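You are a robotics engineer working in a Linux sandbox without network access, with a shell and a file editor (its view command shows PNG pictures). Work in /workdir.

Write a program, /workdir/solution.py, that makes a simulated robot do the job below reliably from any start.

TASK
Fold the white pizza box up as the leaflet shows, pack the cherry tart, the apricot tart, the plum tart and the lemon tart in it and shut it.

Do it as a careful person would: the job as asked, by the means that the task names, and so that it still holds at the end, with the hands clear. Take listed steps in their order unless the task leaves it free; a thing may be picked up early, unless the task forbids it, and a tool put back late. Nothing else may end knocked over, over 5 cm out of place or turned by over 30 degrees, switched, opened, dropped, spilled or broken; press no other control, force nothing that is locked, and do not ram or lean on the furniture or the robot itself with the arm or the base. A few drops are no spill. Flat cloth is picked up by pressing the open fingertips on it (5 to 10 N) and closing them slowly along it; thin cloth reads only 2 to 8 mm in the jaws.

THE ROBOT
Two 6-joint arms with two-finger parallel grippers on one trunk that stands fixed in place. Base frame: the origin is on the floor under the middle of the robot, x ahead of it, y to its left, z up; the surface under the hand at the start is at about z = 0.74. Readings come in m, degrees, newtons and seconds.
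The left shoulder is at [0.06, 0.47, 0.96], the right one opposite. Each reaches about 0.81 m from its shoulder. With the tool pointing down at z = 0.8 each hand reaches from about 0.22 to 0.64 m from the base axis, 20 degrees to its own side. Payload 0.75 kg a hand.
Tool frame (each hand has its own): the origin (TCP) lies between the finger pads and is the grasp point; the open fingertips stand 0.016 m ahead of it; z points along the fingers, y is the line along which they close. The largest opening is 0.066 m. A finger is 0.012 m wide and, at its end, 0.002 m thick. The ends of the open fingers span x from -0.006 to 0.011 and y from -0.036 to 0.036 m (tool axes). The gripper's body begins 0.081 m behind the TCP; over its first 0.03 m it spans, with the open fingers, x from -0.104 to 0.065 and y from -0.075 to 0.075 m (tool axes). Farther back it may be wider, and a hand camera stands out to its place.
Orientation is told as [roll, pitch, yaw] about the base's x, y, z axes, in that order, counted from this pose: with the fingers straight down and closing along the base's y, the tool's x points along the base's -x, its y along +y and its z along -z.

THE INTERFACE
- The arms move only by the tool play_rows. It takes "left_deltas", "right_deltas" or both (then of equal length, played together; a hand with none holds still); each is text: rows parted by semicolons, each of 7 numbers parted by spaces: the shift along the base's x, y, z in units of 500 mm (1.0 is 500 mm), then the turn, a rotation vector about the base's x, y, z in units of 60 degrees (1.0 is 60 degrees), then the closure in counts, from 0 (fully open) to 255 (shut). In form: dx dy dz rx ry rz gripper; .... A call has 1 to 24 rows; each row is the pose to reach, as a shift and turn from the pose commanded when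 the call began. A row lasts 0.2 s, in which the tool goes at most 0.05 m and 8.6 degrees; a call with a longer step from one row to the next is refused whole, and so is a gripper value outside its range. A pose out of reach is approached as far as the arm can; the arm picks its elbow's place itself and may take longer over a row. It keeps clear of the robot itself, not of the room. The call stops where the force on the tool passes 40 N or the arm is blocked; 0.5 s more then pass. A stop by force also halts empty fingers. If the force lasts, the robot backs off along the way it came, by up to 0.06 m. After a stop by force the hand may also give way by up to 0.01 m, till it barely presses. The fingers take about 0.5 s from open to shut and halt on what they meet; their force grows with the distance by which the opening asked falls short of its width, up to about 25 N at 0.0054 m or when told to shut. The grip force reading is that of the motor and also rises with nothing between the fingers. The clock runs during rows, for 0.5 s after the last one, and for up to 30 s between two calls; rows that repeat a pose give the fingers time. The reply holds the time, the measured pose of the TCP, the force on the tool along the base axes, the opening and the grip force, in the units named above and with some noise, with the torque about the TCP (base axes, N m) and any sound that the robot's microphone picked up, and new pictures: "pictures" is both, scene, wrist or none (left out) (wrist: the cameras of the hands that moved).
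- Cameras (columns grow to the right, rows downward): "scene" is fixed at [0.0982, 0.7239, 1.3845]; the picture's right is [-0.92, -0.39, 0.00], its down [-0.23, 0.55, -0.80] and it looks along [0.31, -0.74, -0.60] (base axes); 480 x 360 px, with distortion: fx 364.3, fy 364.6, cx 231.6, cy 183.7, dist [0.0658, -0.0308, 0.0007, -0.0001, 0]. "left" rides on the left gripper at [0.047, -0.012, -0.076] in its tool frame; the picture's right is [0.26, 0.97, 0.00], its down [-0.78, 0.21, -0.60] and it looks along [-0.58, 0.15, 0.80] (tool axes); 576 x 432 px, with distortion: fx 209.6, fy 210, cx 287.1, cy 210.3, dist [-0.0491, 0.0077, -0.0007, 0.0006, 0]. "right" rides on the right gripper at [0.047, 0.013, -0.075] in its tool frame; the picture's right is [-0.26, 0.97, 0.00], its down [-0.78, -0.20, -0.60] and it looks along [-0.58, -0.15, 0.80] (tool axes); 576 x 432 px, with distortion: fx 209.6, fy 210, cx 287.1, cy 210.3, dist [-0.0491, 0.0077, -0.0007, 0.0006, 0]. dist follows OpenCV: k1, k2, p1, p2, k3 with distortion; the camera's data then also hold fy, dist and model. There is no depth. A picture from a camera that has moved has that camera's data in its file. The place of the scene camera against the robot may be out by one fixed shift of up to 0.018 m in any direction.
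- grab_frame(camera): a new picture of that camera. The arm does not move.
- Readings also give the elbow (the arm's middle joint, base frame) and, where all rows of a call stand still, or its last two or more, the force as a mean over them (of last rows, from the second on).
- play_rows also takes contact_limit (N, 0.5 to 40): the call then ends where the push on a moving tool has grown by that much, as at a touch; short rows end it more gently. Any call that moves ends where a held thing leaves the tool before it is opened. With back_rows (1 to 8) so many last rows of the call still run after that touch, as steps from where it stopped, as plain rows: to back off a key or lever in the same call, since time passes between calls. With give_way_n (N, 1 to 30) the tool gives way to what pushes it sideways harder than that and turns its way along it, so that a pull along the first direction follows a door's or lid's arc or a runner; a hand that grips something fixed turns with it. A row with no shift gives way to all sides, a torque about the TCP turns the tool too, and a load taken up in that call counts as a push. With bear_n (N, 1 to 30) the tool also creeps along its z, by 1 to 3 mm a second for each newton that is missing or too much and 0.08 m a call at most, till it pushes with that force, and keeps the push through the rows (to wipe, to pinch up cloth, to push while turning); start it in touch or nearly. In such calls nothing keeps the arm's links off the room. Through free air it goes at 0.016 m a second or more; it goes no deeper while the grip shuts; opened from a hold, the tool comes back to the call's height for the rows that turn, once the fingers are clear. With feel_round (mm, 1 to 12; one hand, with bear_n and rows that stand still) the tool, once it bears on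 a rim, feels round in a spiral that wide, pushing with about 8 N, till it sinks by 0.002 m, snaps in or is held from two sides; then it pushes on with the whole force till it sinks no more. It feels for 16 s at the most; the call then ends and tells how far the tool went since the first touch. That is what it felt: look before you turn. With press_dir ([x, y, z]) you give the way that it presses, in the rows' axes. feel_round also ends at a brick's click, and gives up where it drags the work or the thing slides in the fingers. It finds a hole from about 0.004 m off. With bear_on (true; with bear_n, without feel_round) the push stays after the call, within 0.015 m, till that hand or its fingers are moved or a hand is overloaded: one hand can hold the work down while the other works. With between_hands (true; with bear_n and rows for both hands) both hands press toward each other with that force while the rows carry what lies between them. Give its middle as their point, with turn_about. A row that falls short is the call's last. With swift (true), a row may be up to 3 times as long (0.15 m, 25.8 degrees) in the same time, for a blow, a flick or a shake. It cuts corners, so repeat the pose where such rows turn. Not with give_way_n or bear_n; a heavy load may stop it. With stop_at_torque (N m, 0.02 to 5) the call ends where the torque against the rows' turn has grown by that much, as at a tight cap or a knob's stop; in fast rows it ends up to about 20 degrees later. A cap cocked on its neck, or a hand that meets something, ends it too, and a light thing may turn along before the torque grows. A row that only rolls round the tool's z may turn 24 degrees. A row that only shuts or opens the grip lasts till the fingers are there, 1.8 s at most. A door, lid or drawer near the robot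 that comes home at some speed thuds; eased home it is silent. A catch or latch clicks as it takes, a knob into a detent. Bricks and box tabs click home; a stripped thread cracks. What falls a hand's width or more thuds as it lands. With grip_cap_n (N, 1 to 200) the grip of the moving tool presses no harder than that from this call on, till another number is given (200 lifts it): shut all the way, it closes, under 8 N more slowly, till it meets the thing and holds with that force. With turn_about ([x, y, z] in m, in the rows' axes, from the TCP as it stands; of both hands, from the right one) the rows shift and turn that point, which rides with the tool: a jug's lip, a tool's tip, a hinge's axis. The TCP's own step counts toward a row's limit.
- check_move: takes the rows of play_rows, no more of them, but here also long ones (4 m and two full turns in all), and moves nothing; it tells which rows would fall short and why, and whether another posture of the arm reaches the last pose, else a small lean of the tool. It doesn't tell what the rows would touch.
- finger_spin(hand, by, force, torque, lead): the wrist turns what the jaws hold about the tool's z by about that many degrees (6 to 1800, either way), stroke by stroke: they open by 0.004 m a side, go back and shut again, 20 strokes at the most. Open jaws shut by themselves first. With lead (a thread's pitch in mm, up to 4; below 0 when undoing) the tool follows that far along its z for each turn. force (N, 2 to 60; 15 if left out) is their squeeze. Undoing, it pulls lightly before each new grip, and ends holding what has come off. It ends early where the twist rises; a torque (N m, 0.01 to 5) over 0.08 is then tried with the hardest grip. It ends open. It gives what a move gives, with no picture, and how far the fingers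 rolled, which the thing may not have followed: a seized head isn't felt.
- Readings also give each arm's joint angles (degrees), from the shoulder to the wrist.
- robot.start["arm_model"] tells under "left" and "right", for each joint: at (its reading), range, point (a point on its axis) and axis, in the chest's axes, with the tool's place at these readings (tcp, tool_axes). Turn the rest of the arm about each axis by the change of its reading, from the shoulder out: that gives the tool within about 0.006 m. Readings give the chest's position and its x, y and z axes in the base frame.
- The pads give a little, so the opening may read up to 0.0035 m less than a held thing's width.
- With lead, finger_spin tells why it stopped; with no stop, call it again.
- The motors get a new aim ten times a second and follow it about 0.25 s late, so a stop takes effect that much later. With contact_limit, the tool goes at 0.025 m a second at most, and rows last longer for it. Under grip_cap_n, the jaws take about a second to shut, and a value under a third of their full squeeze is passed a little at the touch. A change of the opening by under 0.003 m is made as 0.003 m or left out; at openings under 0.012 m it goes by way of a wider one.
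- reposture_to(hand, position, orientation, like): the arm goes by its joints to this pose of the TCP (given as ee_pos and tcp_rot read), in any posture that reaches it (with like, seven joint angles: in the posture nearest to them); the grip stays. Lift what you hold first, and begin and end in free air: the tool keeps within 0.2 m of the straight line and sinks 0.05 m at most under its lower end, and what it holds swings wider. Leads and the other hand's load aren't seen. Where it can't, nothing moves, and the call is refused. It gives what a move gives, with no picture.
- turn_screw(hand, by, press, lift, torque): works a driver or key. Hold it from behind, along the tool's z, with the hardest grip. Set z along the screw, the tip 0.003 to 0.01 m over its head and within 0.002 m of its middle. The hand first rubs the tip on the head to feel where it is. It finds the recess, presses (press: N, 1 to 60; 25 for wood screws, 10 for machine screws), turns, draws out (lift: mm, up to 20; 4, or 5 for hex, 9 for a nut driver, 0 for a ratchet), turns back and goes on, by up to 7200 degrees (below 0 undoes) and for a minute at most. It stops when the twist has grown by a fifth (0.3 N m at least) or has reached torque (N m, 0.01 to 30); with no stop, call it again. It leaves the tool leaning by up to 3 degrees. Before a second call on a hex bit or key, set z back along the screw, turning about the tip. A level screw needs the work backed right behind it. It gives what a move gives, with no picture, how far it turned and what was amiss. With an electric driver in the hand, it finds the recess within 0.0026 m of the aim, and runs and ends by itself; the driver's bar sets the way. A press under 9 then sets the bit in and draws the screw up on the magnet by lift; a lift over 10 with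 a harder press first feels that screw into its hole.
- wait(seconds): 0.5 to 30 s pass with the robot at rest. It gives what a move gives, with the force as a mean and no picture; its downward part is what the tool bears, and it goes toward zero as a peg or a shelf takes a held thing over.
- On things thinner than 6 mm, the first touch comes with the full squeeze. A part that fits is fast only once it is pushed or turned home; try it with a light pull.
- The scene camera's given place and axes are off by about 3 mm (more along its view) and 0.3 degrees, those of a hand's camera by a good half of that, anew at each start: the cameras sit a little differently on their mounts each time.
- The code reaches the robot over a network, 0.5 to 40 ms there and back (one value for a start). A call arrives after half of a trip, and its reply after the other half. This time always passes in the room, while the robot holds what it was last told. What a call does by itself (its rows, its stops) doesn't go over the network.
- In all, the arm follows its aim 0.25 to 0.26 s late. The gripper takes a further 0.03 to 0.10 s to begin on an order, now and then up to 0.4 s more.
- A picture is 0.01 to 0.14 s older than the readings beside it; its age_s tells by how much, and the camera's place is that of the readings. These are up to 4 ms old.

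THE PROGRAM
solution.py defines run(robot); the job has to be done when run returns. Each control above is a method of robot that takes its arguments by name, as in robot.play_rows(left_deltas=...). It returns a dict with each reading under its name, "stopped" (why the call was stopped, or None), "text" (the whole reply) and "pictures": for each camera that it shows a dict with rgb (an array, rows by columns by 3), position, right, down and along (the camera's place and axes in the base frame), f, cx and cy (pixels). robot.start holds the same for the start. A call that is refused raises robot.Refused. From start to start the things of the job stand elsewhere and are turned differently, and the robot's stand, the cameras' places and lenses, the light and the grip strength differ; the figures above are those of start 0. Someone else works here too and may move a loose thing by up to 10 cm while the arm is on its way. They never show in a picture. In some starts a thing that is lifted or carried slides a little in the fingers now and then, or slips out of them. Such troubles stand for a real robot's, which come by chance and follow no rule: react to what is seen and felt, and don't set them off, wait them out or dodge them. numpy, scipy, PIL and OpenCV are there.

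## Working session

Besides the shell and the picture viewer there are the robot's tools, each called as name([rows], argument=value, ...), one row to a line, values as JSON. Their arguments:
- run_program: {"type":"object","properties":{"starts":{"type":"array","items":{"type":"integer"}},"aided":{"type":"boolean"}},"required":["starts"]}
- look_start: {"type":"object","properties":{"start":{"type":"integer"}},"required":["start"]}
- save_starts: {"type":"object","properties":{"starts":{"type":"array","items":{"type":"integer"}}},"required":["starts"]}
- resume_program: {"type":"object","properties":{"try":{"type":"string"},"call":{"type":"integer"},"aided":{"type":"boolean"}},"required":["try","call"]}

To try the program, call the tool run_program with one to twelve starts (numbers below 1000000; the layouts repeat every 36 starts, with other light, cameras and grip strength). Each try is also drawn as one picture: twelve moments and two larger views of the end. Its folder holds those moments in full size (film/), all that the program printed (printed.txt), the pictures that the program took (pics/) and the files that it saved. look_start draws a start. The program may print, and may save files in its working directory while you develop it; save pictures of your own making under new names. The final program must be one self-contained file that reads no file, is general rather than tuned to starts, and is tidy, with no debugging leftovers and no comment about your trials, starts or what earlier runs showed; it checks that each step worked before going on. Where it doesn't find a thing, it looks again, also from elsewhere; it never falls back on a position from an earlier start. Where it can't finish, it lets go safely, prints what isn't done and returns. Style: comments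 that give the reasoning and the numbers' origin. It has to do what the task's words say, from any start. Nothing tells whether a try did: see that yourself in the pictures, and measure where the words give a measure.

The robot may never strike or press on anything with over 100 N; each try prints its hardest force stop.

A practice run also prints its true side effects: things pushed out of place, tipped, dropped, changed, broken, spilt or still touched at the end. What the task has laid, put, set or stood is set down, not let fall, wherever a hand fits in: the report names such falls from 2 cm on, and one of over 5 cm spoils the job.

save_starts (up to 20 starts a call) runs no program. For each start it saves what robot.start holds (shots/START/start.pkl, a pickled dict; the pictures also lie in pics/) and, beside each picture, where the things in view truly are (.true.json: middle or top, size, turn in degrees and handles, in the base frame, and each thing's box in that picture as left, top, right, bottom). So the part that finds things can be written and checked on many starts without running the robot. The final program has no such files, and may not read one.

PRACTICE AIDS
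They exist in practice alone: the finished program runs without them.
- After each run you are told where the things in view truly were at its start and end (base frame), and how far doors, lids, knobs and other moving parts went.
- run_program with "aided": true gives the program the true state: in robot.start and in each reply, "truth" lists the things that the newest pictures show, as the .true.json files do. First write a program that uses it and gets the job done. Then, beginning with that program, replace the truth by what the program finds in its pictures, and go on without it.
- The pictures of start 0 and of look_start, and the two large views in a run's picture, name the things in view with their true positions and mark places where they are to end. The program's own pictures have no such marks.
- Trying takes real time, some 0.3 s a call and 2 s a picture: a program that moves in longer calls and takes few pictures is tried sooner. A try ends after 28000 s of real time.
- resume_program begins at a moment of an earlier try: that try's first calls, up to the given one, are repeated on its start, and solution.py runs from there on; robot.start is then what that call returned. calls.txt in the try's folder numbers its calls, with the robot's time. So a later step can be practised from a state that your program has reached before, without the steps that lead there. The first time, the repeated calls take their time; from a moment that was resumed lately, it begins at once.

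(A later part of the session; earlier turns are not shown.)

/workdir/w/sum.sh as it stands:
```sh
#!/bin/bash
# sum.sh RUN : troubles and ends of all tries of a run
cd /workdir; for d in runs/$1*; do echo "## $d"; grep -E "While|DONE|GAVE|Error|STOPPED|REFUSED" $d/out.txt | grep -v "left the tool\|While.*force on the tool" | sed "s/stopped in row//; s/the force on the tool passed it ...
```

```bash
cd /workdir; bash w/sum.sh 137_start112 14 | cut -c1-125; sed -n '/shutting the lid call/,$p' runs/137_start113/out.txt | cut -c1-190 | head -60
```

```text
## runs/137_start112
      1 While folding the back ears in: a pose is out of the left hand's reach.
      9 While bending the wing-: a pose is out of the left hand's reach.
      1 While folding the lid's wings: the wing- does not stay up.
      1 708 STOPPED ['centre', 'drag']  12 (right hand): F 40 N 
      1 DONE 997 pics 238 real 1011 {'front': 89, 'top': 85, 'inner': 95, 'back': 88, 'lid': 94, 'flap': 85, 
== STEP 16 shutting the lid call 694 t1194 real 748 level 0.8 1.3 
699   shut/observe sr q1.00 box 413 -43 -3.2 err -0.5 -0.2 -0.2 flap=56.2~2(51.8) play 0.14
706   lower_lid/observe sr q0.81 box 414 -46 -3.1 err -0.4 26.1 -1.1 lid=62.0~2(49.9) flap=20.9~2(51.6) be-=85.6~2(90.0) play 0.13
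706   lower_lid/observe sr q0.83 box 413 -47 -3.1 err -0.5 24.5 -1.1 lid=60.2~2(49.9) flap=19.9~1(51.6) be-=85.6~2(90.0) play 0.20
706   lower_lid/observe sr q0.39 box 414 -28 -2.6 err 0.1 44.2 -0.6 lid=60.8~4(49.9) flap=48.0~13(51.6) be-=85.6~2(90.0) play 0.14
706   lower_lid/observe sr q0.86 box 413 -48 -3.2 err -0.6 24.3 -1.2 lid=60.1~2(49.9) flap=19.9~1(51.6) be-=85.6~2(90.0) play 0.21
721 STOPPED ['close_lid', 'tuck_flap'] stopped in row 3 (left hand): the force on the tool passed its limit at 40 N (the readings are from after the 
While tucking the flap in: stopped in row 3 (left hand): the force on the tool passed its limit at 40 N (the readings are from after the stop); the commanded pose is now the measured one.
726   lid_is_down/observe slr q0.61 box 416 -49 -3.0 err -0.5 24.9 -0.0 lid=80.0~15(45.6) flap=60.0~18(50.1) be-=85.6~2(90.0) play 0.21
726   lid_is_down/observe slr q0.61 box 417 -49 -3.1 err -0.4 24.8 -0.1 lid=80.0~15(45.6) flap=60.0~18(50.1) be-=85.6~2(90.0) play 0.21
726   lid_is_down/observe slr q0.32 box 417 -31 -2.2 err 0.3 42.8 0.8 lid=80.0~15(45.6) flap=60.0~18(50.1) be-=85.6~2(90.0) play 0.22
726   lid_is_down/observe slr q0.95 box 415 -74 -3.2 err -1.7 0.3 -0.2 lid=49.2~1(45.6) flap=44.4~2(50.1) be-=85.7~2(90.0) play 0.18
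742 STOPPED ['close_lid', 'tuck_flap'] stopped in row 5 (left hand): the force on the tool passed its limit at 40 N (the readings are from after the 
While tucking the flap in: stopped in row 5 (left hand): the force on the tool passed its limit at 40 N (the readings are from after the stop); the commanded pose is now the measured one.
747   lid_is_down/observe slr q0.62 box 421 -76 -3.9 err 0.0 25.6 0.1 lid=80.0~15(45.5) flap=60.0~18(57.1) be-=85.7~2(89.9) play 0.19
747   lid_is_down/observe slr q0.62 box 421 -77 -4.0 err 0.2 25.4 0.0 lid=80.0~15(45.5) flap=60.0~18(57.1) be-=85.7~2(89.9) play 0.19
747   lid_is_down/observe slr q0.31 box 422 -57 -3.3 err 1.3 44.6 0.7 lid=80.0~15(45.5) flap=60.0~18(57.1) be-=85.7~2(89.9) play 0.18
747   lid_is_down/observe slr q0.96 box 419 -102 -4.1 err -2.0 0.5 -0.1 lid=48.1~1(45.5) flap=43.9~3(57.1) play 0.14
757 STOPPED ['close_lid', 'tuck_flap'] stopped in row 3 (left hand): the force on the tool passed its limit at 40 N (the readings are from after the 
While tucking the flap in: stopped in row 3 (left hand): the force on the tool passed its limit at 40 N (the readings are from after the stop); the commanded pose is now the measured one.
762   lid_is_down/observe slr q0.62 box 426 -110 -5.2 err -0.8 27.0 -0.2 back=88.0~2(83.9) lid=80.0~15(41.8) flap=60.0~18(68.3) play 0.13
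762   lid_is_down/observe slr q0.63 box 426 -110 -5.4 err -0.7 26.8 -0.4 back=88.0~2(83.9) lid=80.0~15(41.8) flap=60.0~18(68.3) play 0.15
762   lid_is_down/observe slr q0.25 box 430 -87 -2.3 err 2.6 49.6 2.7 back=88.0~2(83.9) lid=80.0~15(41.8) flap=60.0~18(68.3) play 0.15
762   lid_is_down/observe slr q0.94 box 426 -135 -5.4 err -1.5 2.1 -0.4 lid=47.5~1(41.8) flap=79.2~1(68.3) play 0.14
While shutting the lid: a pose is out of the left hand's reach.
791   <module>/find_box_again slr q0.96 box 432 -148 -7.4 err -2.8 3.5 -0.4 back=50.2~1(?83.9) lid=42.2~1(42.6) flap=69.5~4(70.7) play 0.10
791   <module>/find_box_again slr q0.96 box 433 -150 -7.5 err -1.9 1.5 -0.5 back=50.0~1(?83.9) lid=42.4~1(42.6) flap=69.5~4(70.7) play 0.12
795   shut/observe sr q0.90 box 432 -147 -7.6 err -2.6 3.5 -0.6 back=49.8~1(?83.9) flap=70.0~4(70.7) play 0.12
806   lower_sprung_lid/observe sr q1.00 box 433 -147 -7.2 err -3.3 3.8 -0.2 lid=62.5~2(61.7) flap=66.9~2(70.6) play 0.13
While tucking the flap in: a pose is out of the left hand's reach.
While shutting the lid: a pose is out of the left hand's reach.
828   <module>/find_box_again slr q0.90 box 433 -149 -7.3 err -2.8 3.5 -0.3 back=49.9~1(49.8) lid=42.3~2(42.6) flap=64.7~4(70.8) play 0.11
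828   <module>/find_box_again slr q0.90 box 433 -149 -7.3 err -2.7 3.3 -0.3 back=49.9~1(49.8) lid=42.3~2(42.6) flap=64.7~4(70.8) play 0.11
832   shut/observe sr q0.91 box 433 -148 -7.3 err -2.8 3.8 -0.3 flap=65.5~4(70.8) play 0.12
843   lower_sprung_lid/observe sr q1.00 box 433 -149 -7.1 err -3.2 4.7 -0.1 lid=63.2~2(62.3) flap=66.6~2(70.7) play 0.09
While tucking the flap in: a pose is out of the left hand's reach.
While shutting the lid: a pose is out of the left hand's reach.
865   <module>/find_box_again slr q0.91 box 433 -150 -7.0 err -2.8 3.5 0.0 back=50.0~2(49.7) lid=42.1~2(42.5) flap=70.8~4(70.8) play 0.10
865   <module>/find_box_again slr q0.91 box 433 -150 -7.0 err -2.6 3.6 0.0 back=50.0~2(49.7) lid=42.1~2(42.5) flap=70.8~4(70.8) play 0.10
869   shut/observe sr q0.91 box 433 -150 -7.0 err -2.7 3.8 -0.0 flap=71.1~3(70.8) play 0.11
880   lower_sprung_lid/observe sr q0.99 box 433 -151 -6.8 err -3.2 4.0 0.2 lid=63.8~2(63.0) flap=67.3~2(70.7) play 0.09
While tucking the flap in: a pose is out of the left hand's reach.
While shutting the lid: a pose is out of the left hand's reach.
902   <module>/find_box_again slr q0.93 box 434 -152 -6.5 err -2.5 3.8 -0.5 back=49.5~2(50.3) lid=44.9~2(43.6) flap=45.6~4(70.8) play 0.12
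902   <module>/find_box_again slr q0.93 box 434 -152 -6.5 err -2.4 3.7 -0.5 back=49.5~2(50.3) lid=44.9~2(43.6) flap=45.6~4(70.8) play 0.12
906   shut/observe sr q0.90 box 434 -152 -6.5 err -2.2 4.1 -0.5 flap=47.2~3(70.8) play 0.12
917   lower_sprung_lid/observe sr q0.99 box 433 -153 -6.5 err -3.0 4.7 -0.5 lid=62.5~2(62.5) flap=68.0~2(70.7) play 0.08
While tucking the flap in: a pose is out of the left hand's reach.
While shutting the lid: a pose is out of the left hand's reach.
939   <module>/find_box_again slr q0.90 box 434 -155 -6.4 err -2.1 3.3 -0.4 back=50.1~2(50.3) lid=46.9~2(43.7) flap=22.8~4(70.8) play 0.15
939   <module>/find_box_again slr q0.91 box 434 -155 -6.4 err -2.1 3.1 -0.4 back=49.8~2(50.3) lid=45.9~2(43.7) flap=25.6~4(70.8) play 0.14
943   shut/observe sr q0.88 box 434 -155 -6.4 err -2.1 3.4 -0.4 flap=27.1~4(70.8) play 0.15
954   lower_sprung_lid/observe sr q0.99 box 433 -155 -6.2 err -2.9 4.6 -0.2 lid=63.5~2(63.5) flap=68.3~2(70.7) play 0.06
While tucking the flap in: a pose is out of the left hand's reach.
While shutting the lid: a pose is out of the left hand's reach.
976   <module>/find_box_again slr q0.91 box 434 -157 -6.0 err -2.2 3.2 -0.0 back=49.7~2(50.6) lid=46.6~2(43.8) flap=27.5~4(70.8) play 0.13
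976   <module>/find_box_again slr q0.91 box 434 -157 -6.0 err -2.1 3.2 -0.0 back=49.7~2(50.6) lid=46.6~2(43.8) flap=27.5~4(70.8) play 0.13
980   shut/observe sr q0.87 box 434 -156 -6.1 err -2.2 3.5 -0.1 flap=28.9~4(70.8) play 0.13
991   lower_sprung_lid/observe sr q1.00 box 434 -158 -6.2 err -3.2 4.9 -0.2 lid=65.1~2(66.1) flap=68.6~3(70.7) play 0.07
While tucking the flap in: a pose is out of the left hand's reach.
```

```bash
cd /workdir && wc -l src/*.py && cat mk.sh
```

```text
   192 src/p1_arm.py
   127 src/p2_box.py
   522 src/p3_see.py
   334 src/p4_move.py
   357 src/p5_fold.py
   635 src/p6_job.py
    91 src/z_dbg.py
  2258 total
#!/bin/bash
# [PEEK='"a","b"'] mk.sh until tries [run step]  : development build;  mk.sh final : the program alone
cd /workdir
if [ "$1" = final ]; then cat src/p?_*.py > solution.py; else
echo "{\"until\": ${1:-99}, \"tries\": ${2:-3}, \"resume\": [\"${3:-}\", ${4:-0}], \"peek\": [${PEEK:-}]}" > cfg.json
cat src/p?_*.py src/z_dbg.py > solution.py; fi
python3 -m py_compile solution.py && python3 -m pyflakes solution.py 2>/dev/null | grep -v imported; true
```

```bash
cd /workdir && cat src/p6_job.py | head -480
```

```text
# ---------------------------------------------------------------------------------------------
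# The job.

# Where the box lies (x, y, yaw, with the lid to the left) until its sides stand, until its front
# wall is locked, and from then on: there the arms reach all round the part in hand with their
# elbows well bent, and keep clear of the robot's own shelf. Last in each line: how far at least
# the box's middle has to be from the table's edge.
STATIONS = np.array([(0.412, -0.115, -6 * DEG, 0.125), (0.403, -0.04, -6 * DEG, 0.105), (0.408, -0.035, 0, 0.112)])
# What the blank and the hands low down take up there, as (half width, least y, most y) in mm
WORK_SPACE = ((150, -205, 372), (45, -380, 392))
# Places of the tarts in the box, far one first; the fingers go into the gaps between them
LID_END_PLACES, FRONT_END_PLACES = ((35, 36), (-33, 36)), ((33, -30), (-33, -30))
TABLE_FRICTION = 0.45   # of the card on the table, measured
GRASP_HEIGHT = 7        # mm: clear of the table, and so low that a tart can slide 12 mm and still be held
TART_GRIP = 3           # N: a tart weighs about 0.4 N and would keep a dent from 7 N on
# (angle, spread) of the back wall, the lid and the flap; a lid that is let go half way springs open
LID_STATES = {"ajar": ((90, 2), (61, 5), (48, 13)), "ajar or shut": ((88, 2), (80, 15), (60, 18)),
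              "shut": ((88, 2), (93, 4), (86, 4)), "sprung": ((52, 4), (45, 13), (45, 13))}


def tarts_show(views):
    """Whether the packed tarts are in sight; a shut lid hides them all."""
    return any(len(find_tarts(view, TABLE + CARD)) > 1 for view in views)


class Job(Rig):
    def __init__(self, robot):
        super().__init__(robot)
        self.sides_raised = self.lid_creased = False
        self.packed = {}                # name -> its place in the box
        self.taken = None               # point and pose at which the tart in hand was gripped

    @property
    def lid_hand(self):
        return self.hands["left" if self.world.sense > 0 else "right"]

    @property
    def front_hand(self):
        return self.hands["right" if self.world.sense > 0 else "left"]

    # ---- finding things

    def look_down(self, hand, point, z, lean=None):
        pose = hand.reaching(point, z, hand.best_lean((point, z)) if lean is None else lean, FULL_WIDTH)
        hand.fly(pose)
        hand.arrive(pose)

    def find_blank(self):
        """Find the flat blank anywhere in reach. A try that has failed may have taught something
        wrong, so the next one begins from nothing, and from other lookouts."""
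        world = self.world
        world.forget()
        self.tarts.clear()
        if self.setbacks:
            x, y = ((0.5, 0.28), (0.42, 0.2), (0.34, 0.3))[self.setbacks % 3]
            for hand in self.hands.values():
                self.look_down(hand, np.array([x, y * hand.side]), 220 + 4 * self.setbacks)
        views = self.views("scene", *HANDS)
        x, y, yaw = world.search(views, range(-88, 90, 4), 0.35, 0.02)
        # The blank's two ends look much alike from afar; its middle lies 83 mm from the floor's.
        # The hands' views are still up to 6 degrees out, so the fit is begun from all round.
        ends = (x, y, yaw), (x - 0.165 * np.sin(yaw), y + 0.165 * np.cos(yaw), yaw + np.pi)
        around = [(0, 0, 0)] + [(0.02 * cos(angle), 0.02 * sin(angle), 0) for angle in range(0, 360, 60)]
        if not self.locate(views, [np.add(end, shift) for shift in around for end in ends], 20):
            raise Failed("the blank is not made out")
        return views

    def calibrate(self):
        """Look at the blank from high and from low, there with the fingertips before the card."""
        scenes, spots = self.find_blank()[:1], self.drag_spots()
        for hand, spot in spots.items():
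            self.look_down(hand, self.world.at(*spot), 190)
        scenes += self.observe("scene", *HANDS)[:1]
        for z in (70, 45):
            self.move({hand: [hand.reaching(self.world.at(*spot), z, hand.best_lean((self.world.at(*spot), z)), FULL_WIDTH)]
                       for hand, spot in spots.items()})
            for view in self.observe(*[hand.name for hand in spots]):
                view.arm.learn()
                if self.world.sight_fingertips(view):
                    del spots[self.hands[view.arm.name]]
            if not spots:
                break
        for view in scenes:
            self.world.aim(view)
        self.edge = max(map(table_edge, scenes))
        self.world.calibrated = True

    def find_box_again(self):
        """Look for the box, folded as it is, up to 0.15 m from where it was."""
        world = self.world
        for away in (210, 130):
            z = max(200, world.top() + 70)
            self.look_down(self.front_hand, world.at(-20, -away), z)
            self.lid_hand.rise(z)
            self.look_down(self.lid_hand, world.at(-20, away + 130), z)
            views = self.views("scene", *HANDS)
            if self.lid_creased:
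                self.expect_lid("sprung" if tarts_show(views) else "shut")
            if self.locate(views, [(*world.x[PLACE][:2], world.x[YAW]), world.search(views, range(-32, 33, 4), 0.15, 0.005)], 8):
                return
        raise Failed("the box is not in sight")

    def find_tart(self, name):
        """Where a tart is; if that isn't known, each hand searches its own side of the table."""
        z = max(240, self.world.top() + 50)
        # (x, y, lean): together these views cover the table from the robot's shelf to the end of its reach
        places = (0.43, 0.42, 4), (0.36, 0.42, -15), (0.43, 0.26, 4), (0.36, 0.3, -20), (0.56, 0.42, 4), (0.56, 0.26, 4), (0.3, 0.26, 4)
        lookouts = [(hand, np.array([x, y * hand.side]), lean) for x, y, lean in places for hand in self.hands.values()]
        for hand, point, lean in [(self.front_hand, self.world.at(0, -50), 4)] * self.world.locked + lookouts:
            if name in self.tarts:
                break
            hand.rise(z)
            self.look_down(hand, point, z, lean)
            self.note_tarts(self.views(hand.name, "scene"))
        if name not in self.tarts:
            raise Failed(f"the {name} tart is not in sight")
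        return self.tarts[name][0]

    # ---- handling tarts

    def hand_for(self, point):
        return self.hands["left" if point[1] > self.world.at(0, 40)[1] else "right"]

    def grasp_pose(self, hand, point, lean):
        """Beside the robot's own shelf (x under 0.19) the jaws close along it and lean away from it."""
        pose = hand.reaching(point, GRASP_HEIGHT, lean, FULL_WIDTH)
        if point[0] < 0.28:
            pose = pose._replace(axes=frame([sin(lean), 0, -cos(lean)], np.array([0, 1.0, 0])))
        return pose.shifted(pose.axes[:, 2] * [1, 1, 0] * 8 * MM)

    def pick(self, hand, name, lean):
        """Look at a tart closely, follow it if it has been moved a little, and grip it gently."""
        point = self.find_tart(name)
        hand.rise(self.world.top() + 50)
        hand.fly(self.grasp_pose(hand, point, lean).backed(130))
        # The last look is from just over the tart, and has to agree with the one before:
        # the open jaws clear the cup by only 5 mm a side.
        for back in (100, 58, 37, 37, 37):
            hand.arrive(self.grasp_pose(hand, point, lean).backed(back), stride=20)
            views = self.views(hand.name)
            self.tarts.pop(name, None)
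            self.note_tarts(views)
            point, shift = self.find_tart(name), np.linalg.norm(self.find_tart(name) - point)
            if back == 37 and shift < 3 * MM or shift > 35 * MM or hand.height > 130:
                break
        if shift > 3 * MM or hand.height > 130:
            raise Failed(f"the {name} tart has been moved")
        pose = self.grasp_pose(hand, point, lean)
        hand.move(pose.backed(24), pose, stride=10)
        hand.move(*[pose.opened(0)] * 6, cap=TART_GRIP)
        hand.tart, self.taken = name, (point, pose)
        del self.tarts[name]
        hand.move(pose.opened(0).raised(30), stride=15)
        self.check_held(hand, name)

    def check_held(self, hand, name):
        """The cup tapers, and reads 45 to 50 mm where it is held."""
        if not 38 < hand.width < 60:
            hand.tart = None
            raise Failed(f"the {name} tart is not in the fingers")

    def put(self, hand, name, pose, opening):
        """Lower a tart until it just bears on what is under it, and let go."""
        hand.arrive(pose.opened(0).raised(25), stride=15)
        self.check_held(hand, name)
        hand.move(pose.opened(0).pressing(2), stride=6)
        hand.tart = None
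        hand.move(*[pose.opened(opening)] * 3, pose.opened(opening).raised(60), stride=10)

    def put_back(self, hand):
        """Carry the tart in hand back over the box, and set it down where it was taken."""
        name, (point, pose) = hand.tart, self.taken
        hand.move(*[hand.here()] * 4)   # empty jaws need this time to shut
        self.check_held(hand, name)
        hand.rise(self.world.top() + 40)
        hand.move(pose.opened(0).backed(100).raised(max(hand.height - 100, 0)), pose.opened(0).backed(60), stride=20)
        self.put(hand, name, pose, FULL_WIDTH)
        self.tarts[name] = point, 5 * MM

    def stations(self):
        """Where the box should lie, now and later: (x, y, yaw)."""
        world = self.world
        x, y, yaw, clear = STATIONS[2 if world.locked else int(self.sides_raised):].T
        return np.column_stack([np.maximum(x, self.edge + clear), y * world.sense,
                                yaw * world.sense + np.round(world.x[YAW] / np.pi) * np.pi])

    def off_station(self):
        return self.stations()[0] - np.r_[self.world.x[PLACE][:2], self.world.x[YAW]]

    def way_to_go(self):
        """How far the box's ends are from where they should be (mm)."""
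        change = self.off_station()
        return (np.linalg.norm(change[:2]) + 0.2 * abs(change[2])) / MM

    def room(self, points):
        """Gap (mm) between tarts at these points and the space that the box and the hands need,
        at the box's stations and on its way there."""
        on_the_way = [(self.stations()[0] - t * self.off_station(), WORK_SPACE[:1]) for t in np.linspace(1, 0, 7)]
        gaps = []
        for (*middle, yaw), spaces in on_the_way + [(station, WORK_SPACE) for station in self.stations()[-2:]]:
            x, y = ((np.atleast_2d(points) - middle) @ turn(UP * yaw)[:2, :2] / MM).T
            gaps += [np.hypot(np.maximum(np.abs(x) - half, 0), np.maximum(np.maximum(least - y, y - most), 0))
                     for half, least, most in spaces]
        return np.min(gaps, 0) - TART_RADIUS / MM

    def handy(self, hand, point):
        """Whether a tart there can be taken with the small lean that packing needs."""
        return point[0] > 0.28 and hand.ease(hand.reaching(point, GRASP_HEIGHT, 15)) > -3

    def note_packed(self, name, point):
        """Count a tart as packed if it stands within the walls, whether set down or slipped there."""
        place = self.world.local(np.r_[point, TABLE])[:2]
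        if self.world.locked and np.abs(place).max() < 68:
            self.packed[name] = place

    def free_place(self, hand):
        """The first free place in the box, shifted as far as the tarts in it make needful."""
        def gaps(points):
            return np.linalg.norm(points[:, None] - [*self.packed.values(), (1000, 0)], axis=2).min(1)

        places = np.array(LID_END_PLACES + FRONT_END_PLACES if hand is self.lid_hand else FRONT_END_PLACES + LID_END_PLACES)
        place = places[np.minimum(gaps(places), 55).argmax()]
        grid = np.mgrid[-50:51, -46:53].reshape(2, -1).T
        return grid[np.argmin(np.linalg.norm(grid - place, axis=1) + 10 * np.maximum(63 - gaps(grid), 0))]

    def clear_space(self):
        """Set aside every tart that is in the way or awkward to reach."""
        for name in [name for name in FILLINGS if name not in self.packed]:
            self.note_packed(name, self.find_tart(name))
        for name in [name for name in FILLINGS if name not in self.packed]:
            point = self.find_tart(name)
            hand = self.hand_for(point)
            if self.room(point)[0] > 2 and self.handy(hand, point):
                continue
            # well within the table and short of the leaflet, which stands behind the blank
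            spots = np.mgrid[0.35:0.6:0.01, 0.3:0.52:0.01].reshape(2, -1).T * [1, hand.side]
            others = np.array([middle for other, (middle, _) in self.tarts.items() if other != name] + [(0, 0)])
            tight = np.minimum(self.room(spots) - 20, np.linalg.norm(spots[:, None] - others, axis=2).min(1) / MM - 88)
            cost = np.linalg.norm(spots - point, axis=1) / MM - 20 * np.minimum(tight, 0)
            spot = next(spot for spot in spots[np.argsort(cost)] if self.handy(hand, spot))
            lean = -12 if point[0] < 0.28 else hand.best_lean((point, GRASP_HEIGHT), (spot, GRASP_HEIGHT))
            self.pick(hand, name, lean)
            pose = self.grasp_pose(hand, spot, lean)
            hand.move(pose.opened(0).raised(30), stride=20)
            self.put(hand, name, pose, FULL_WIDTH)
            self.tarts[name] = spot, 5 * MM

    # ---- placing the box

    def drag_spots(self):
        """A flat spot for each hand's fingertips, clear of the robot's shelf and the table's edge."""
        world = self.world

        def spot(y, walls, ys):
            # 35 mm short of a wall that stands, or else short of the blank's outline
            xs = np.arange(0, 51 if max(map(world.angle, walls)) > 5 else 76, 5)
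            return min(((x, other) for x in xs for other in ys), key=lambda spot: np.hypot(spot[0], spot[1] - y) * MM
                       + 10 * max(max(0.33, self.edge + 0.04) - world.at(*spot)[0], 0))

        flat = max(map(world.angle, ("front", "front ear+"))) < 3
        return {self.lid_hand: spot(215, ["wing+"], range(165, 266, 10)),
                self.front_hand: spot(-115, ["side+"], (-125, -115, -75, -45)) if flat else spot(-30, ["side+"], (-45, -30))}

    def drag(self, press):
        """Slide the box to its station under two fingertips, whose friction beats the table's."""
        world, change, starts = self.world, self.off_station(), {}
        for hand, spot in self.drag_spots().items():
            end = self.stations()[0][:2] + turn(UP * change[2])[:2, :2] @ (world.at(*spot) - world.at(0, 0))[:2]
            starts[hand] = spot, hand.best_lean((world.at(*spot), 3), (end, 3), wrist=24)
            hand.fly(hand.reaching(world.at(*spot), 110, starts[hand][1]))
        self.move({hand: [hand.reaching(world.at(*spot), 60, lean)] for hand, (spot, lean) in starts.items()})
        self.observe(*HANDS)
        poses = {hand: hand.reaching(world.at(*spot), CARD / MM, lean) for hand, (spot, lean) in starts.items()}
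        self.move({hand: [pose.raised(12)] for hand, pose in poses.items()}, 20)
        self.move({hand: [pose.pressing(press)] for hand, pose in poses.items()}, 5)
        # Slowly, since card slips less so. The fingertips turn with the box, as they would
        # otherwise hold it from turning.
        middle, change, paths = world.at(0, 0), self.off_station(), {}
        ts = np.linspace(0, 1, 4 + int(self.way_to_go() / 2.5))
        for hand in poses:
            pose = hand.here()
            tips = [middle + t * np.r_[change[:2], 0] + turn(UP * change[2] * t) @ (pose.tip - middle) for t in ts]
            paths[hand] = [Pose(b, pose.axes @ turn(-UP * change[2] * t), 0, press * (TABLE_FRICTION * unit(b - a) - UP))
                           for a, b, t in zip(tips, tips[1:], ts[1:])]
        self.move(paths, 10)
        self.move({hand: [hand.here(), hand.here().raised(100)] for hand in poses}, 20)
        # the fingertips slip, so the box may have stayed behind anywhere on the way
        world.loosen(0)
        guesses = [self.stations()[0] - t * change for t in np.linspace(0, 1, 2 + int(self.way_to_go() / 20))]
        if not self.locate(self.views("scene", *HANDS), guesses, 12):
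            raise Failed("the box is not where it was")

    def centre(self, slack=5):
        """Bring the box within slack (mm) of its station, or twice that if it is slow to follow.
        A firm press trips the force stop now and then, so it is kept for smooth fingertips."""
        press = max(9 - self.setbacks, 6)
        for allowed in np.linspace(slack, 2 * slack, 8):
            if (np.abs(self.off_station()) < (allowed * MM, (allowed + 6) * MM, (allowed / 4 + 2) * DEG)).all():
                return
            self.clear_space()
            way = self.way_to_go()
            self.drag(press)
            if self.way_to_go() > way / 2:
                press = min(press + 4, 16)
        raise Failed("the box does not slide to its station")

    # ---- folding

    def raise_side(self, s):
        """A side is taken near its front end, which the arm reaches more easily."""
        Crease(self.front_hand, named("side", s), -78 if s > 0 else -70).set_to(74)
        self.sides_raised = s < 0

    def fold_ears(self, end, farthest=135, rest=60):
        holder, hand = (self.lid_hand, self.front_hand)[::1 if end == "front" else -1]
        e = -1 if end == "front" else 1
        hand.fly(hand.pose(0, e * 150, 120, -28 * e))
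        holder.hold(0, *((30, -30, 20) if end == "front" else (-22, 25, 14)))
        hand.arrive(hand.pose(-30, e * 120, 90, -28 * e))
        self.observe(*HANDS)
        for s in SIDES:
            swing_ear(hand, end, s, 45, farthest, rest)
        hand.rise(100)

    def fold_front(self):
        world, hem = self.world, Hem(self.front_hand)
        self.lid_hand.hold(0, 30, -30, 20)
        if world.angle("top") < 40:
            if world.angle("front") + world.angle("top") + world.angle("inner") < 11:
                Crease(hem.hand, "inner").set_to(10)
            hem.hand.fly(hem.outer(-110, 110, 0, 30))
            hem.crease_top()
            self.observe(*HANDS)
            if world.doubt("top") > VAGUE or world.angle("top") < 40:
                raise Failed("the top of the front wall is not creased")
        if world.angle("front") < 80:
            hem.hand.fly(hem.outer(-100, 115, -10, 30))
            hem.roll_over()
        else:
            hem.hand.fly(hem.outer(3, 110, 0))
            hem.hand.move(hem.outer(3, 60, 0, 0, 30), hem.outer(3, 9, 0, 0, 30), *[hem.outer(3, 9, 0)] * 4, stride=10, cap=FULL_GRIP)
        hem.lock()
        hem.press_home()
        if self.clicks < 1:
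            raise Failed("the tabs have not clicked into their slots")
        world.lock()
        self.lid_hand.unhold()

    def crease_wing(self, s):
        """A wing slides in past the side only if it stands at 87 degrees or more."""
        Crease(self.lid_hand, named("wing", s), 260).set_to(86.5)

    def crease_flap(self):
        """Only half creased, the flap springs against the inner wall, and that keeps the lid shut."""
        Crease(self.lid_hand, "flap").set_to(48)

    def behind_lid(self, angle):
        """The shut fingers on the outside of the lid, which turns with the back wall at this angle.
        Under 12 degrees the gripper's body would come down to the height of a tart."""
        angle = max(angle, 12)
        return self.lid_hand.pose(0, 96.6 + 205 * cos(angle) + 3 * sin(angle), 1.4 + 205 * sin(angle),
                                  -np.interp(angle, (60, 90), (55, 35)))

    def on_lid(self, gape, r, hand=None, lean=-35):
        """The shut fingers r out on the lid, which gapes by this angle from the upright back wall."""
        return (hand or self.lid_hand).pose(0, 97.5 - r * cos(gape) + 3 * sin(gape), 49.4 + r * sin(gape) + 2.6 * cos(gape), lean)

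    def lid_slope(self):
        return min(self.world.angle("back") + 0.8 * self.world.angle("lid"), 90)

    def get_behind_lid(self):
        hand, pose = self.lid_hand, self.behind_lid(self.lid_slope() - 10)
        hand.rise(self.world.top() + 50)
        hand.fly(pose.backed(110).raised(max(self.world.top() - 70, 60)))
        hand.arrive(pose.backed(110), pose.shifted(self.world.towards(0, 45 * MM)))
        hand.move(pose, stride=15, cap=FULL_GRIP)

    def raise_lid(self):
        """Lift the lid by a wing until a finger fits behind it, then push the back wall upright."""
        world, hand = self.world, self.lid_hand
        self.front_hand.hold(0, -22, 25, 14)

        def on_wing(angle, opening=0):
            return hand.pose(-87.6, 96.6 + 172 * cos(angle) - 20 * sin(angle), 1.4 + 172 * sin(angle) + 20 * cos(angle),
                             0.3 * angle - 10, opening, crosswise=True)

        if world.angle("back") < 13:
            hand.fly(on_wing(0, 24).raised(90))
            hand.arrive(on_wing(self.lid_slope(), 24).raised(40))
            self.observe(hand.name)
            start = max(self.lid_slope(), 0)
            hand.move(on_wing(start, 24), *[on_wing(start)] * 4, stride=20, cap=12)
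            if not 1.2 < hand.width < 5:
                raise Failed("the wing is not between the fingers")
            world.expect("back", 18, 13)
            world.expect("lid", 4, 3)
            hand.move(*map(on_wing, np.linspace(start, 70, 15)[1:]), stride=20)
            hand.move(*map(on_wing, range(65, 19, -5)), *[on_wing(20, 24)] * 2, on_wing(20, 24).backed(80), stride=20)
            self.observe(*HANDS)
            if world.doubt("back") > VAGUE or world.angle("back") < 13:
                raise Failed("the lid does not stay lifted")
        self.get_behind_lid()
        world.expect("back", 35, 13)
        hand.move(*map(self.behind_lid, np.linspace(self.lid_slope() - 15, 90, 15)), *[self.on_lid(gape, 150) for gape in (85, 80, 75, 70)], stride=20)
        hand.move(*map(self.behind_lid, (90, 75, 60, 45, 30)), self.behind_lid(27).backed(90), stride=20)
        self.front_hand.unhold()
        self.observe("scene", self.front_hand.name)
        if world.doubt("back") > VAGUE or world.angle("back") < 25:
            raise Failed("the back wall does not stay up")
        hand.park()

    # ---- packing and shutting

    def pack(self, name):
        world = self.world
        self.clear_space()
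        if name in self.packed:
            return
        hand = self.hand_for(self.find_tart(name))
        other = self.front_hand if hand is self.lid_hand else self.lid_hand
        if abs(other.here().tip[1]) < 0.3:
            other.park()
        place = self.free_place(hand)
        lean = min(hand.best_lean((self.find_tart(name), GRASP_HEIGHT), (world.at(*place), GRASP_HEIGHT)), 20)
        self.pick(hand, name, lean)

        def goal():
            return self.grasp_pose(hand, world.at(*place), lean).raised(CARD / MM).opened(0)

        # as low as can be: the one hand has to pass over the raised lid, the other over the front wall
        if hand is self.lid_hand:
            high = world.top() + 30
            way = [hand.here().raised(high - 30), goal().raised(high).shifted(world.towards(0, 0.12))]
        else:
            way = [hand.here().raised(38)]
        hand.arrive(*way, goal().raised(65), stride=25)
        self.check_held(hand, name)
        self.observe(hand.name, "scene")
        self.put(hand, name, goal(), 60)
        seen = find_tarts(self.views(hand.name)[0], TABLE + CARD)
        if name in seen:
            self.note_packed(name, seen[name][0])
        if name not in self.packed:
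            raise Failed(f"the {name} tart is not seen in the box")
        hand.move(*[pose.opened(60) for pose in way[::-1]])

    def before_box(self):
        return self.front_hand.pose(-15, -185, 120, 24)

    def expect_lid(self, state):
        for name, (angle, spread) in zip(("back", "lid", "flap"), LID_STATES[state]):
            self.world.expect(name, angle, spread)

    def lid_is_down(self):
        self.expect_lid("ajar or shut")
        self.observe("scene", *HANDS, slid=6)
        return self.world.doubt("lid") < VAGUE and self.world.angle("back") + self.world.angle("lid") > 170

    def astride(self, gape, r=None, lean=-35):
        """The open fingers, one of them r out on the lid; if no r is given, so far out that at the
        full lean the other one is just behind the back wall."""
        pose = self.on_lid(gape, r or (53.5 + 3 * sin(gape)) / cos(gape), lean=lean)
        return pose.shifted(self.world.towards(0, cos(lean), sin(lean)) * FULL_WIDTH / 2 * MM).opened(FULL_WIDTH)

    def lower_lid(self):
        """Push on the lid far out. While its own crease is new and stiff, the back wall rises first."""
        world, hand = self.world, self.lid_hand
        self.get_behind_lid()
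        angles = np.linspace(self.lid_slope(), 90, 11)
        world.expect("back", 40, 13)
        hand.move(*map(self.behind_lid, angles), stride=20)
        self.lid_creased = True
        hand.arrive(*[self.astride(gape, np.interp(gape, (45, 65), (110, 150)), np.interp(gape, (40, 70), (-12, -35)))
                      for gape in range(85, 29, -5)], stride=12)
        self.expect_lid("ajar")
        self.observe("scene", self.front_hand.name)
        hand.move(self.astride(24, lean=-12), self.astride(22, lean=-12), stride=8)
```

```bash
cd /workdir && sed -n 480,640p src/p6_job.py
```

```text
    def lower_sprung_lid(self):
        """A creased lid would give first and jam its wings behind the ears. So the back wall itself
        is pushed upright, against the other hand, and the fingers then open over the lid."""
        world, hand, front = self.world, self.lid_hand, self.front_hand

        def on_back(angle, opening=0, lean=-55):
            pose = hand.pose(0, 96.6 + 37 * cos(angle) + 2.5 * sin(angle), 1.4 + 37 * sin(angle), lean, opening)
            return pose.shifted(world.towards(0, -cos(lean), -sin(lean)) * opening / 2 * MM)

        front.arrive(front.pose(0, -160, 90, 50), front.pose(0, -125, 35, 50))
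        front.move(front.pose(0, -100, 30, 50), stride=10)
        hand.rise(world.top() + 50)
        hand.fly(on_back(40).backed(170).raised(60))
        hand.arrive(on_back(40).backed(130), on_back(40).backed(40))
        hand.move(on_back(40).backed(40), cap=FULL_GRIP)
        hand.guide(*map(on_back, range(40, 91, 10)))
        hand.guide(*[on_back(90, opening) for opening in np.linspace(0, FULL_WIDTH, 9)])
        hand.guide(*[on_back(90, FULL_WIDTH, lean) for lean in (-48, -41, -35)])
        front.arrive(front.pose(0, -150, 50, 50), self.before_box(), stride=20)
        self.expect_lid("ajar")
        self.observe("scene", front.name)

    def tuck_flap(self):
        """One hand holds the lid ajar and keeps the box from sliding, while the other bends the
        flap in past the inner wall. Only when the lid is half way down may that hand draw back."""
        world, hand, front = self.world, self.lid_hand, self.front_hand

        def flank(y, z, push):
            # leaning by 24 degrees, the flank of the shut fingers is upright and bears on the flap's edge
            return front.pose(0, y - 2, z, 24)._replace(push=world.towards(0, push))

        front.arrive(front.pose(0, -150, 118, 24), flank(-123, 92, 0), stride=20)
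        hand.bias = np.zeros(3)
        hand.guide(self.astride(22).pressing(2))
        hand.guide(self.astride(22)._replace(push=world.towards(0, -2, -3)), gain=(0, 0.6))
        for y, z, push in ((-116, 91, 0), (-108, 88, 1), (-96, 70, 3), (-86, 66, 4), (-79, 63, 4), (-78, 58, 4)):
            front.guide(flank(y, z, push), stride=5, gain=(0.6, 0.6))
        # The edge has to slide down the flank, which so near the hinge takes 8 N or more.
        # Its friction then holds the box, and the finger behind the back wall is taken off.
        for press in range(3, 20, 3):
            hand.guide(self.astride(9, lean=-29).pressing(press), stride=5, gain=(0, 0))
            if hand.here().tip[2] < self.astride(11, lean=-29).tip[2]:
                break
        self.move({front: [flank(-83, 56, 3).shifted(front.bias), flank(-90, 57, 0)],
                   hand: [self.astride(0, lean=-29).pressing(min(press, 10))]}, 3)

    def close_lid(self):
        """The hand on the lid rises only a little until the lid is seen to stay down."""
        hand, front = self.lid_hand, self.front_hand
        for _ in range(4):
            try:
                self.tuck_flap()
            except Failed as trouble:
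                print(f"While tucking the flap in: {trouble}.")
            away = front.here().raised(4).shifted(self.world.towards(0, -18 * MM))
            front.arrive(away, away.raised(40), self.before_box(), stride=12)
            hand.move(hand.here(), self.astride(22, lean=-12), stride=8)
            if self.lid_is_down():
                return hand.move(hand.here().raised(30), hand.pose(0, 160, 130, -35, FULL_WIDTH), stride=15)
        raise Failed("the flap does not go in")

    def shut(self):
        front = self.front_hand
        front.fly(self.before_box())
        front.move(self.before_box(), cap=FULL_GRIP)
        try:
            self.observe("scene", front.name)
            if self.world.angle("back") < 75:
                (self.lower_sprung_lid if self.lid_creased else self.lower_lid)()
                self.close_lid()
            front.arrive(self.on_lid(18, 168, front, 24), self.on_lid(12, 168, front, 24), stride=15)
            front.move(self.on_lid(2, 168, front, 24), self.on_lid(-1.5, 168, front, 24).pressing(3), stride=4)
            front.arrive(self.on_lid(3, 168, front, 24), self.before_box(), stride=15)
            if tarts_show(self.views(front.name)) or not self.lid_is_down():
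                raise Failed("the lid does not stay shut")
        except Failed:
            if self.lid_creased:
                self.expect_lid("sprung")
            raise

    # ---- the whole

    def steps(self):
        """(what is to be done, how), in the leaflet's order."""
        yield "finding the blank and learning how the arms stand", self.calibrate
        yield "placing the blank", self.centre
        for s in (1, -1):
            yield "raising the sides", self.with_room(self.lid_hand, self.raise_side, s, slack=5)
        yield "folding the back ears in", self.with_room(None, self.fold_ears, "back")
        yield "folding the front ears in", self.with_room(None, self.fold_ears, "front")
        yield "folding and locking the front wall", self.fold_front
        for s in (1, -1):
            yield "folding the lid's wings", self.with_room(self.front_hand, self.crease_wing, s, slack=11 if s > 0 else 18)
        yield "folding the lid's flap", self.with_room(self.front_hand, self.crease_flap, slack=18)
        # the back wall would jam under ears that rest much short of square
        yield "setting the back ears square", self.with_room(None, self.fold_ears, "back", 154, 86)
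        yield "raising the back wall and the lid", self.raise_lid
        for name in FILLINGS:
            yield f"packing the {name} tart", lambda name=name: self.pack(name)
        yield "shutting the lid", self.shut

    def with_room(self, idle, step, *arguments, slack=12):
        """The step, begun with the box at its station, the tarts clear and the idle hand parked."""
        def prepared():
            for hand in self.hands.values():
                hand.unhold()
            self.clear_space()
            self.centre(5 if self.setbacks else slack)
            if idle and abs(idle.here().tip[1]) < 0.38:
                idle.park()
            step(*arguments)
        return prepared

    def let_go(self):
        for hand in sorted(self.hands.values(), key=lambda hand: hand.pin):
            for tries in range(5):
                try:
                    if hand.tart and tries < 3:
                        self.put_back(hand)
                    hand.withdraw()
                    break
                except Failed as trouble:
                    print(f"While letting go: {trouble}.")

    def attempt(self, what, step, tries=10):
        for self.setbacks in range(tries):
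            try:
                if self.setbacks and self.world.calibrated:
                    self.find_box_again()
                step()
                return True
            except Failed as trouble:
                print(f"While {what}: {trouble}.")
                self.let_go()
        return False

    def finish(self):
        self.let_go()
        for hand in self.hands.values():
            hand.park()


def run(robot):
    job = Job(robot)
    steps = job.steps()
    for what, step in steps:
        if not job.attempt(what, step):
            print("Not done:", ", ".join(dict.fromkeys([what] + [what for what, _ in steps])) + ".")
            break
    else:
        print("The box is folded, packed and shut.")
    try:
        job.finish()
    except Failed as trouble:
        print(f"While clearing the hands: {trouble}.")
```

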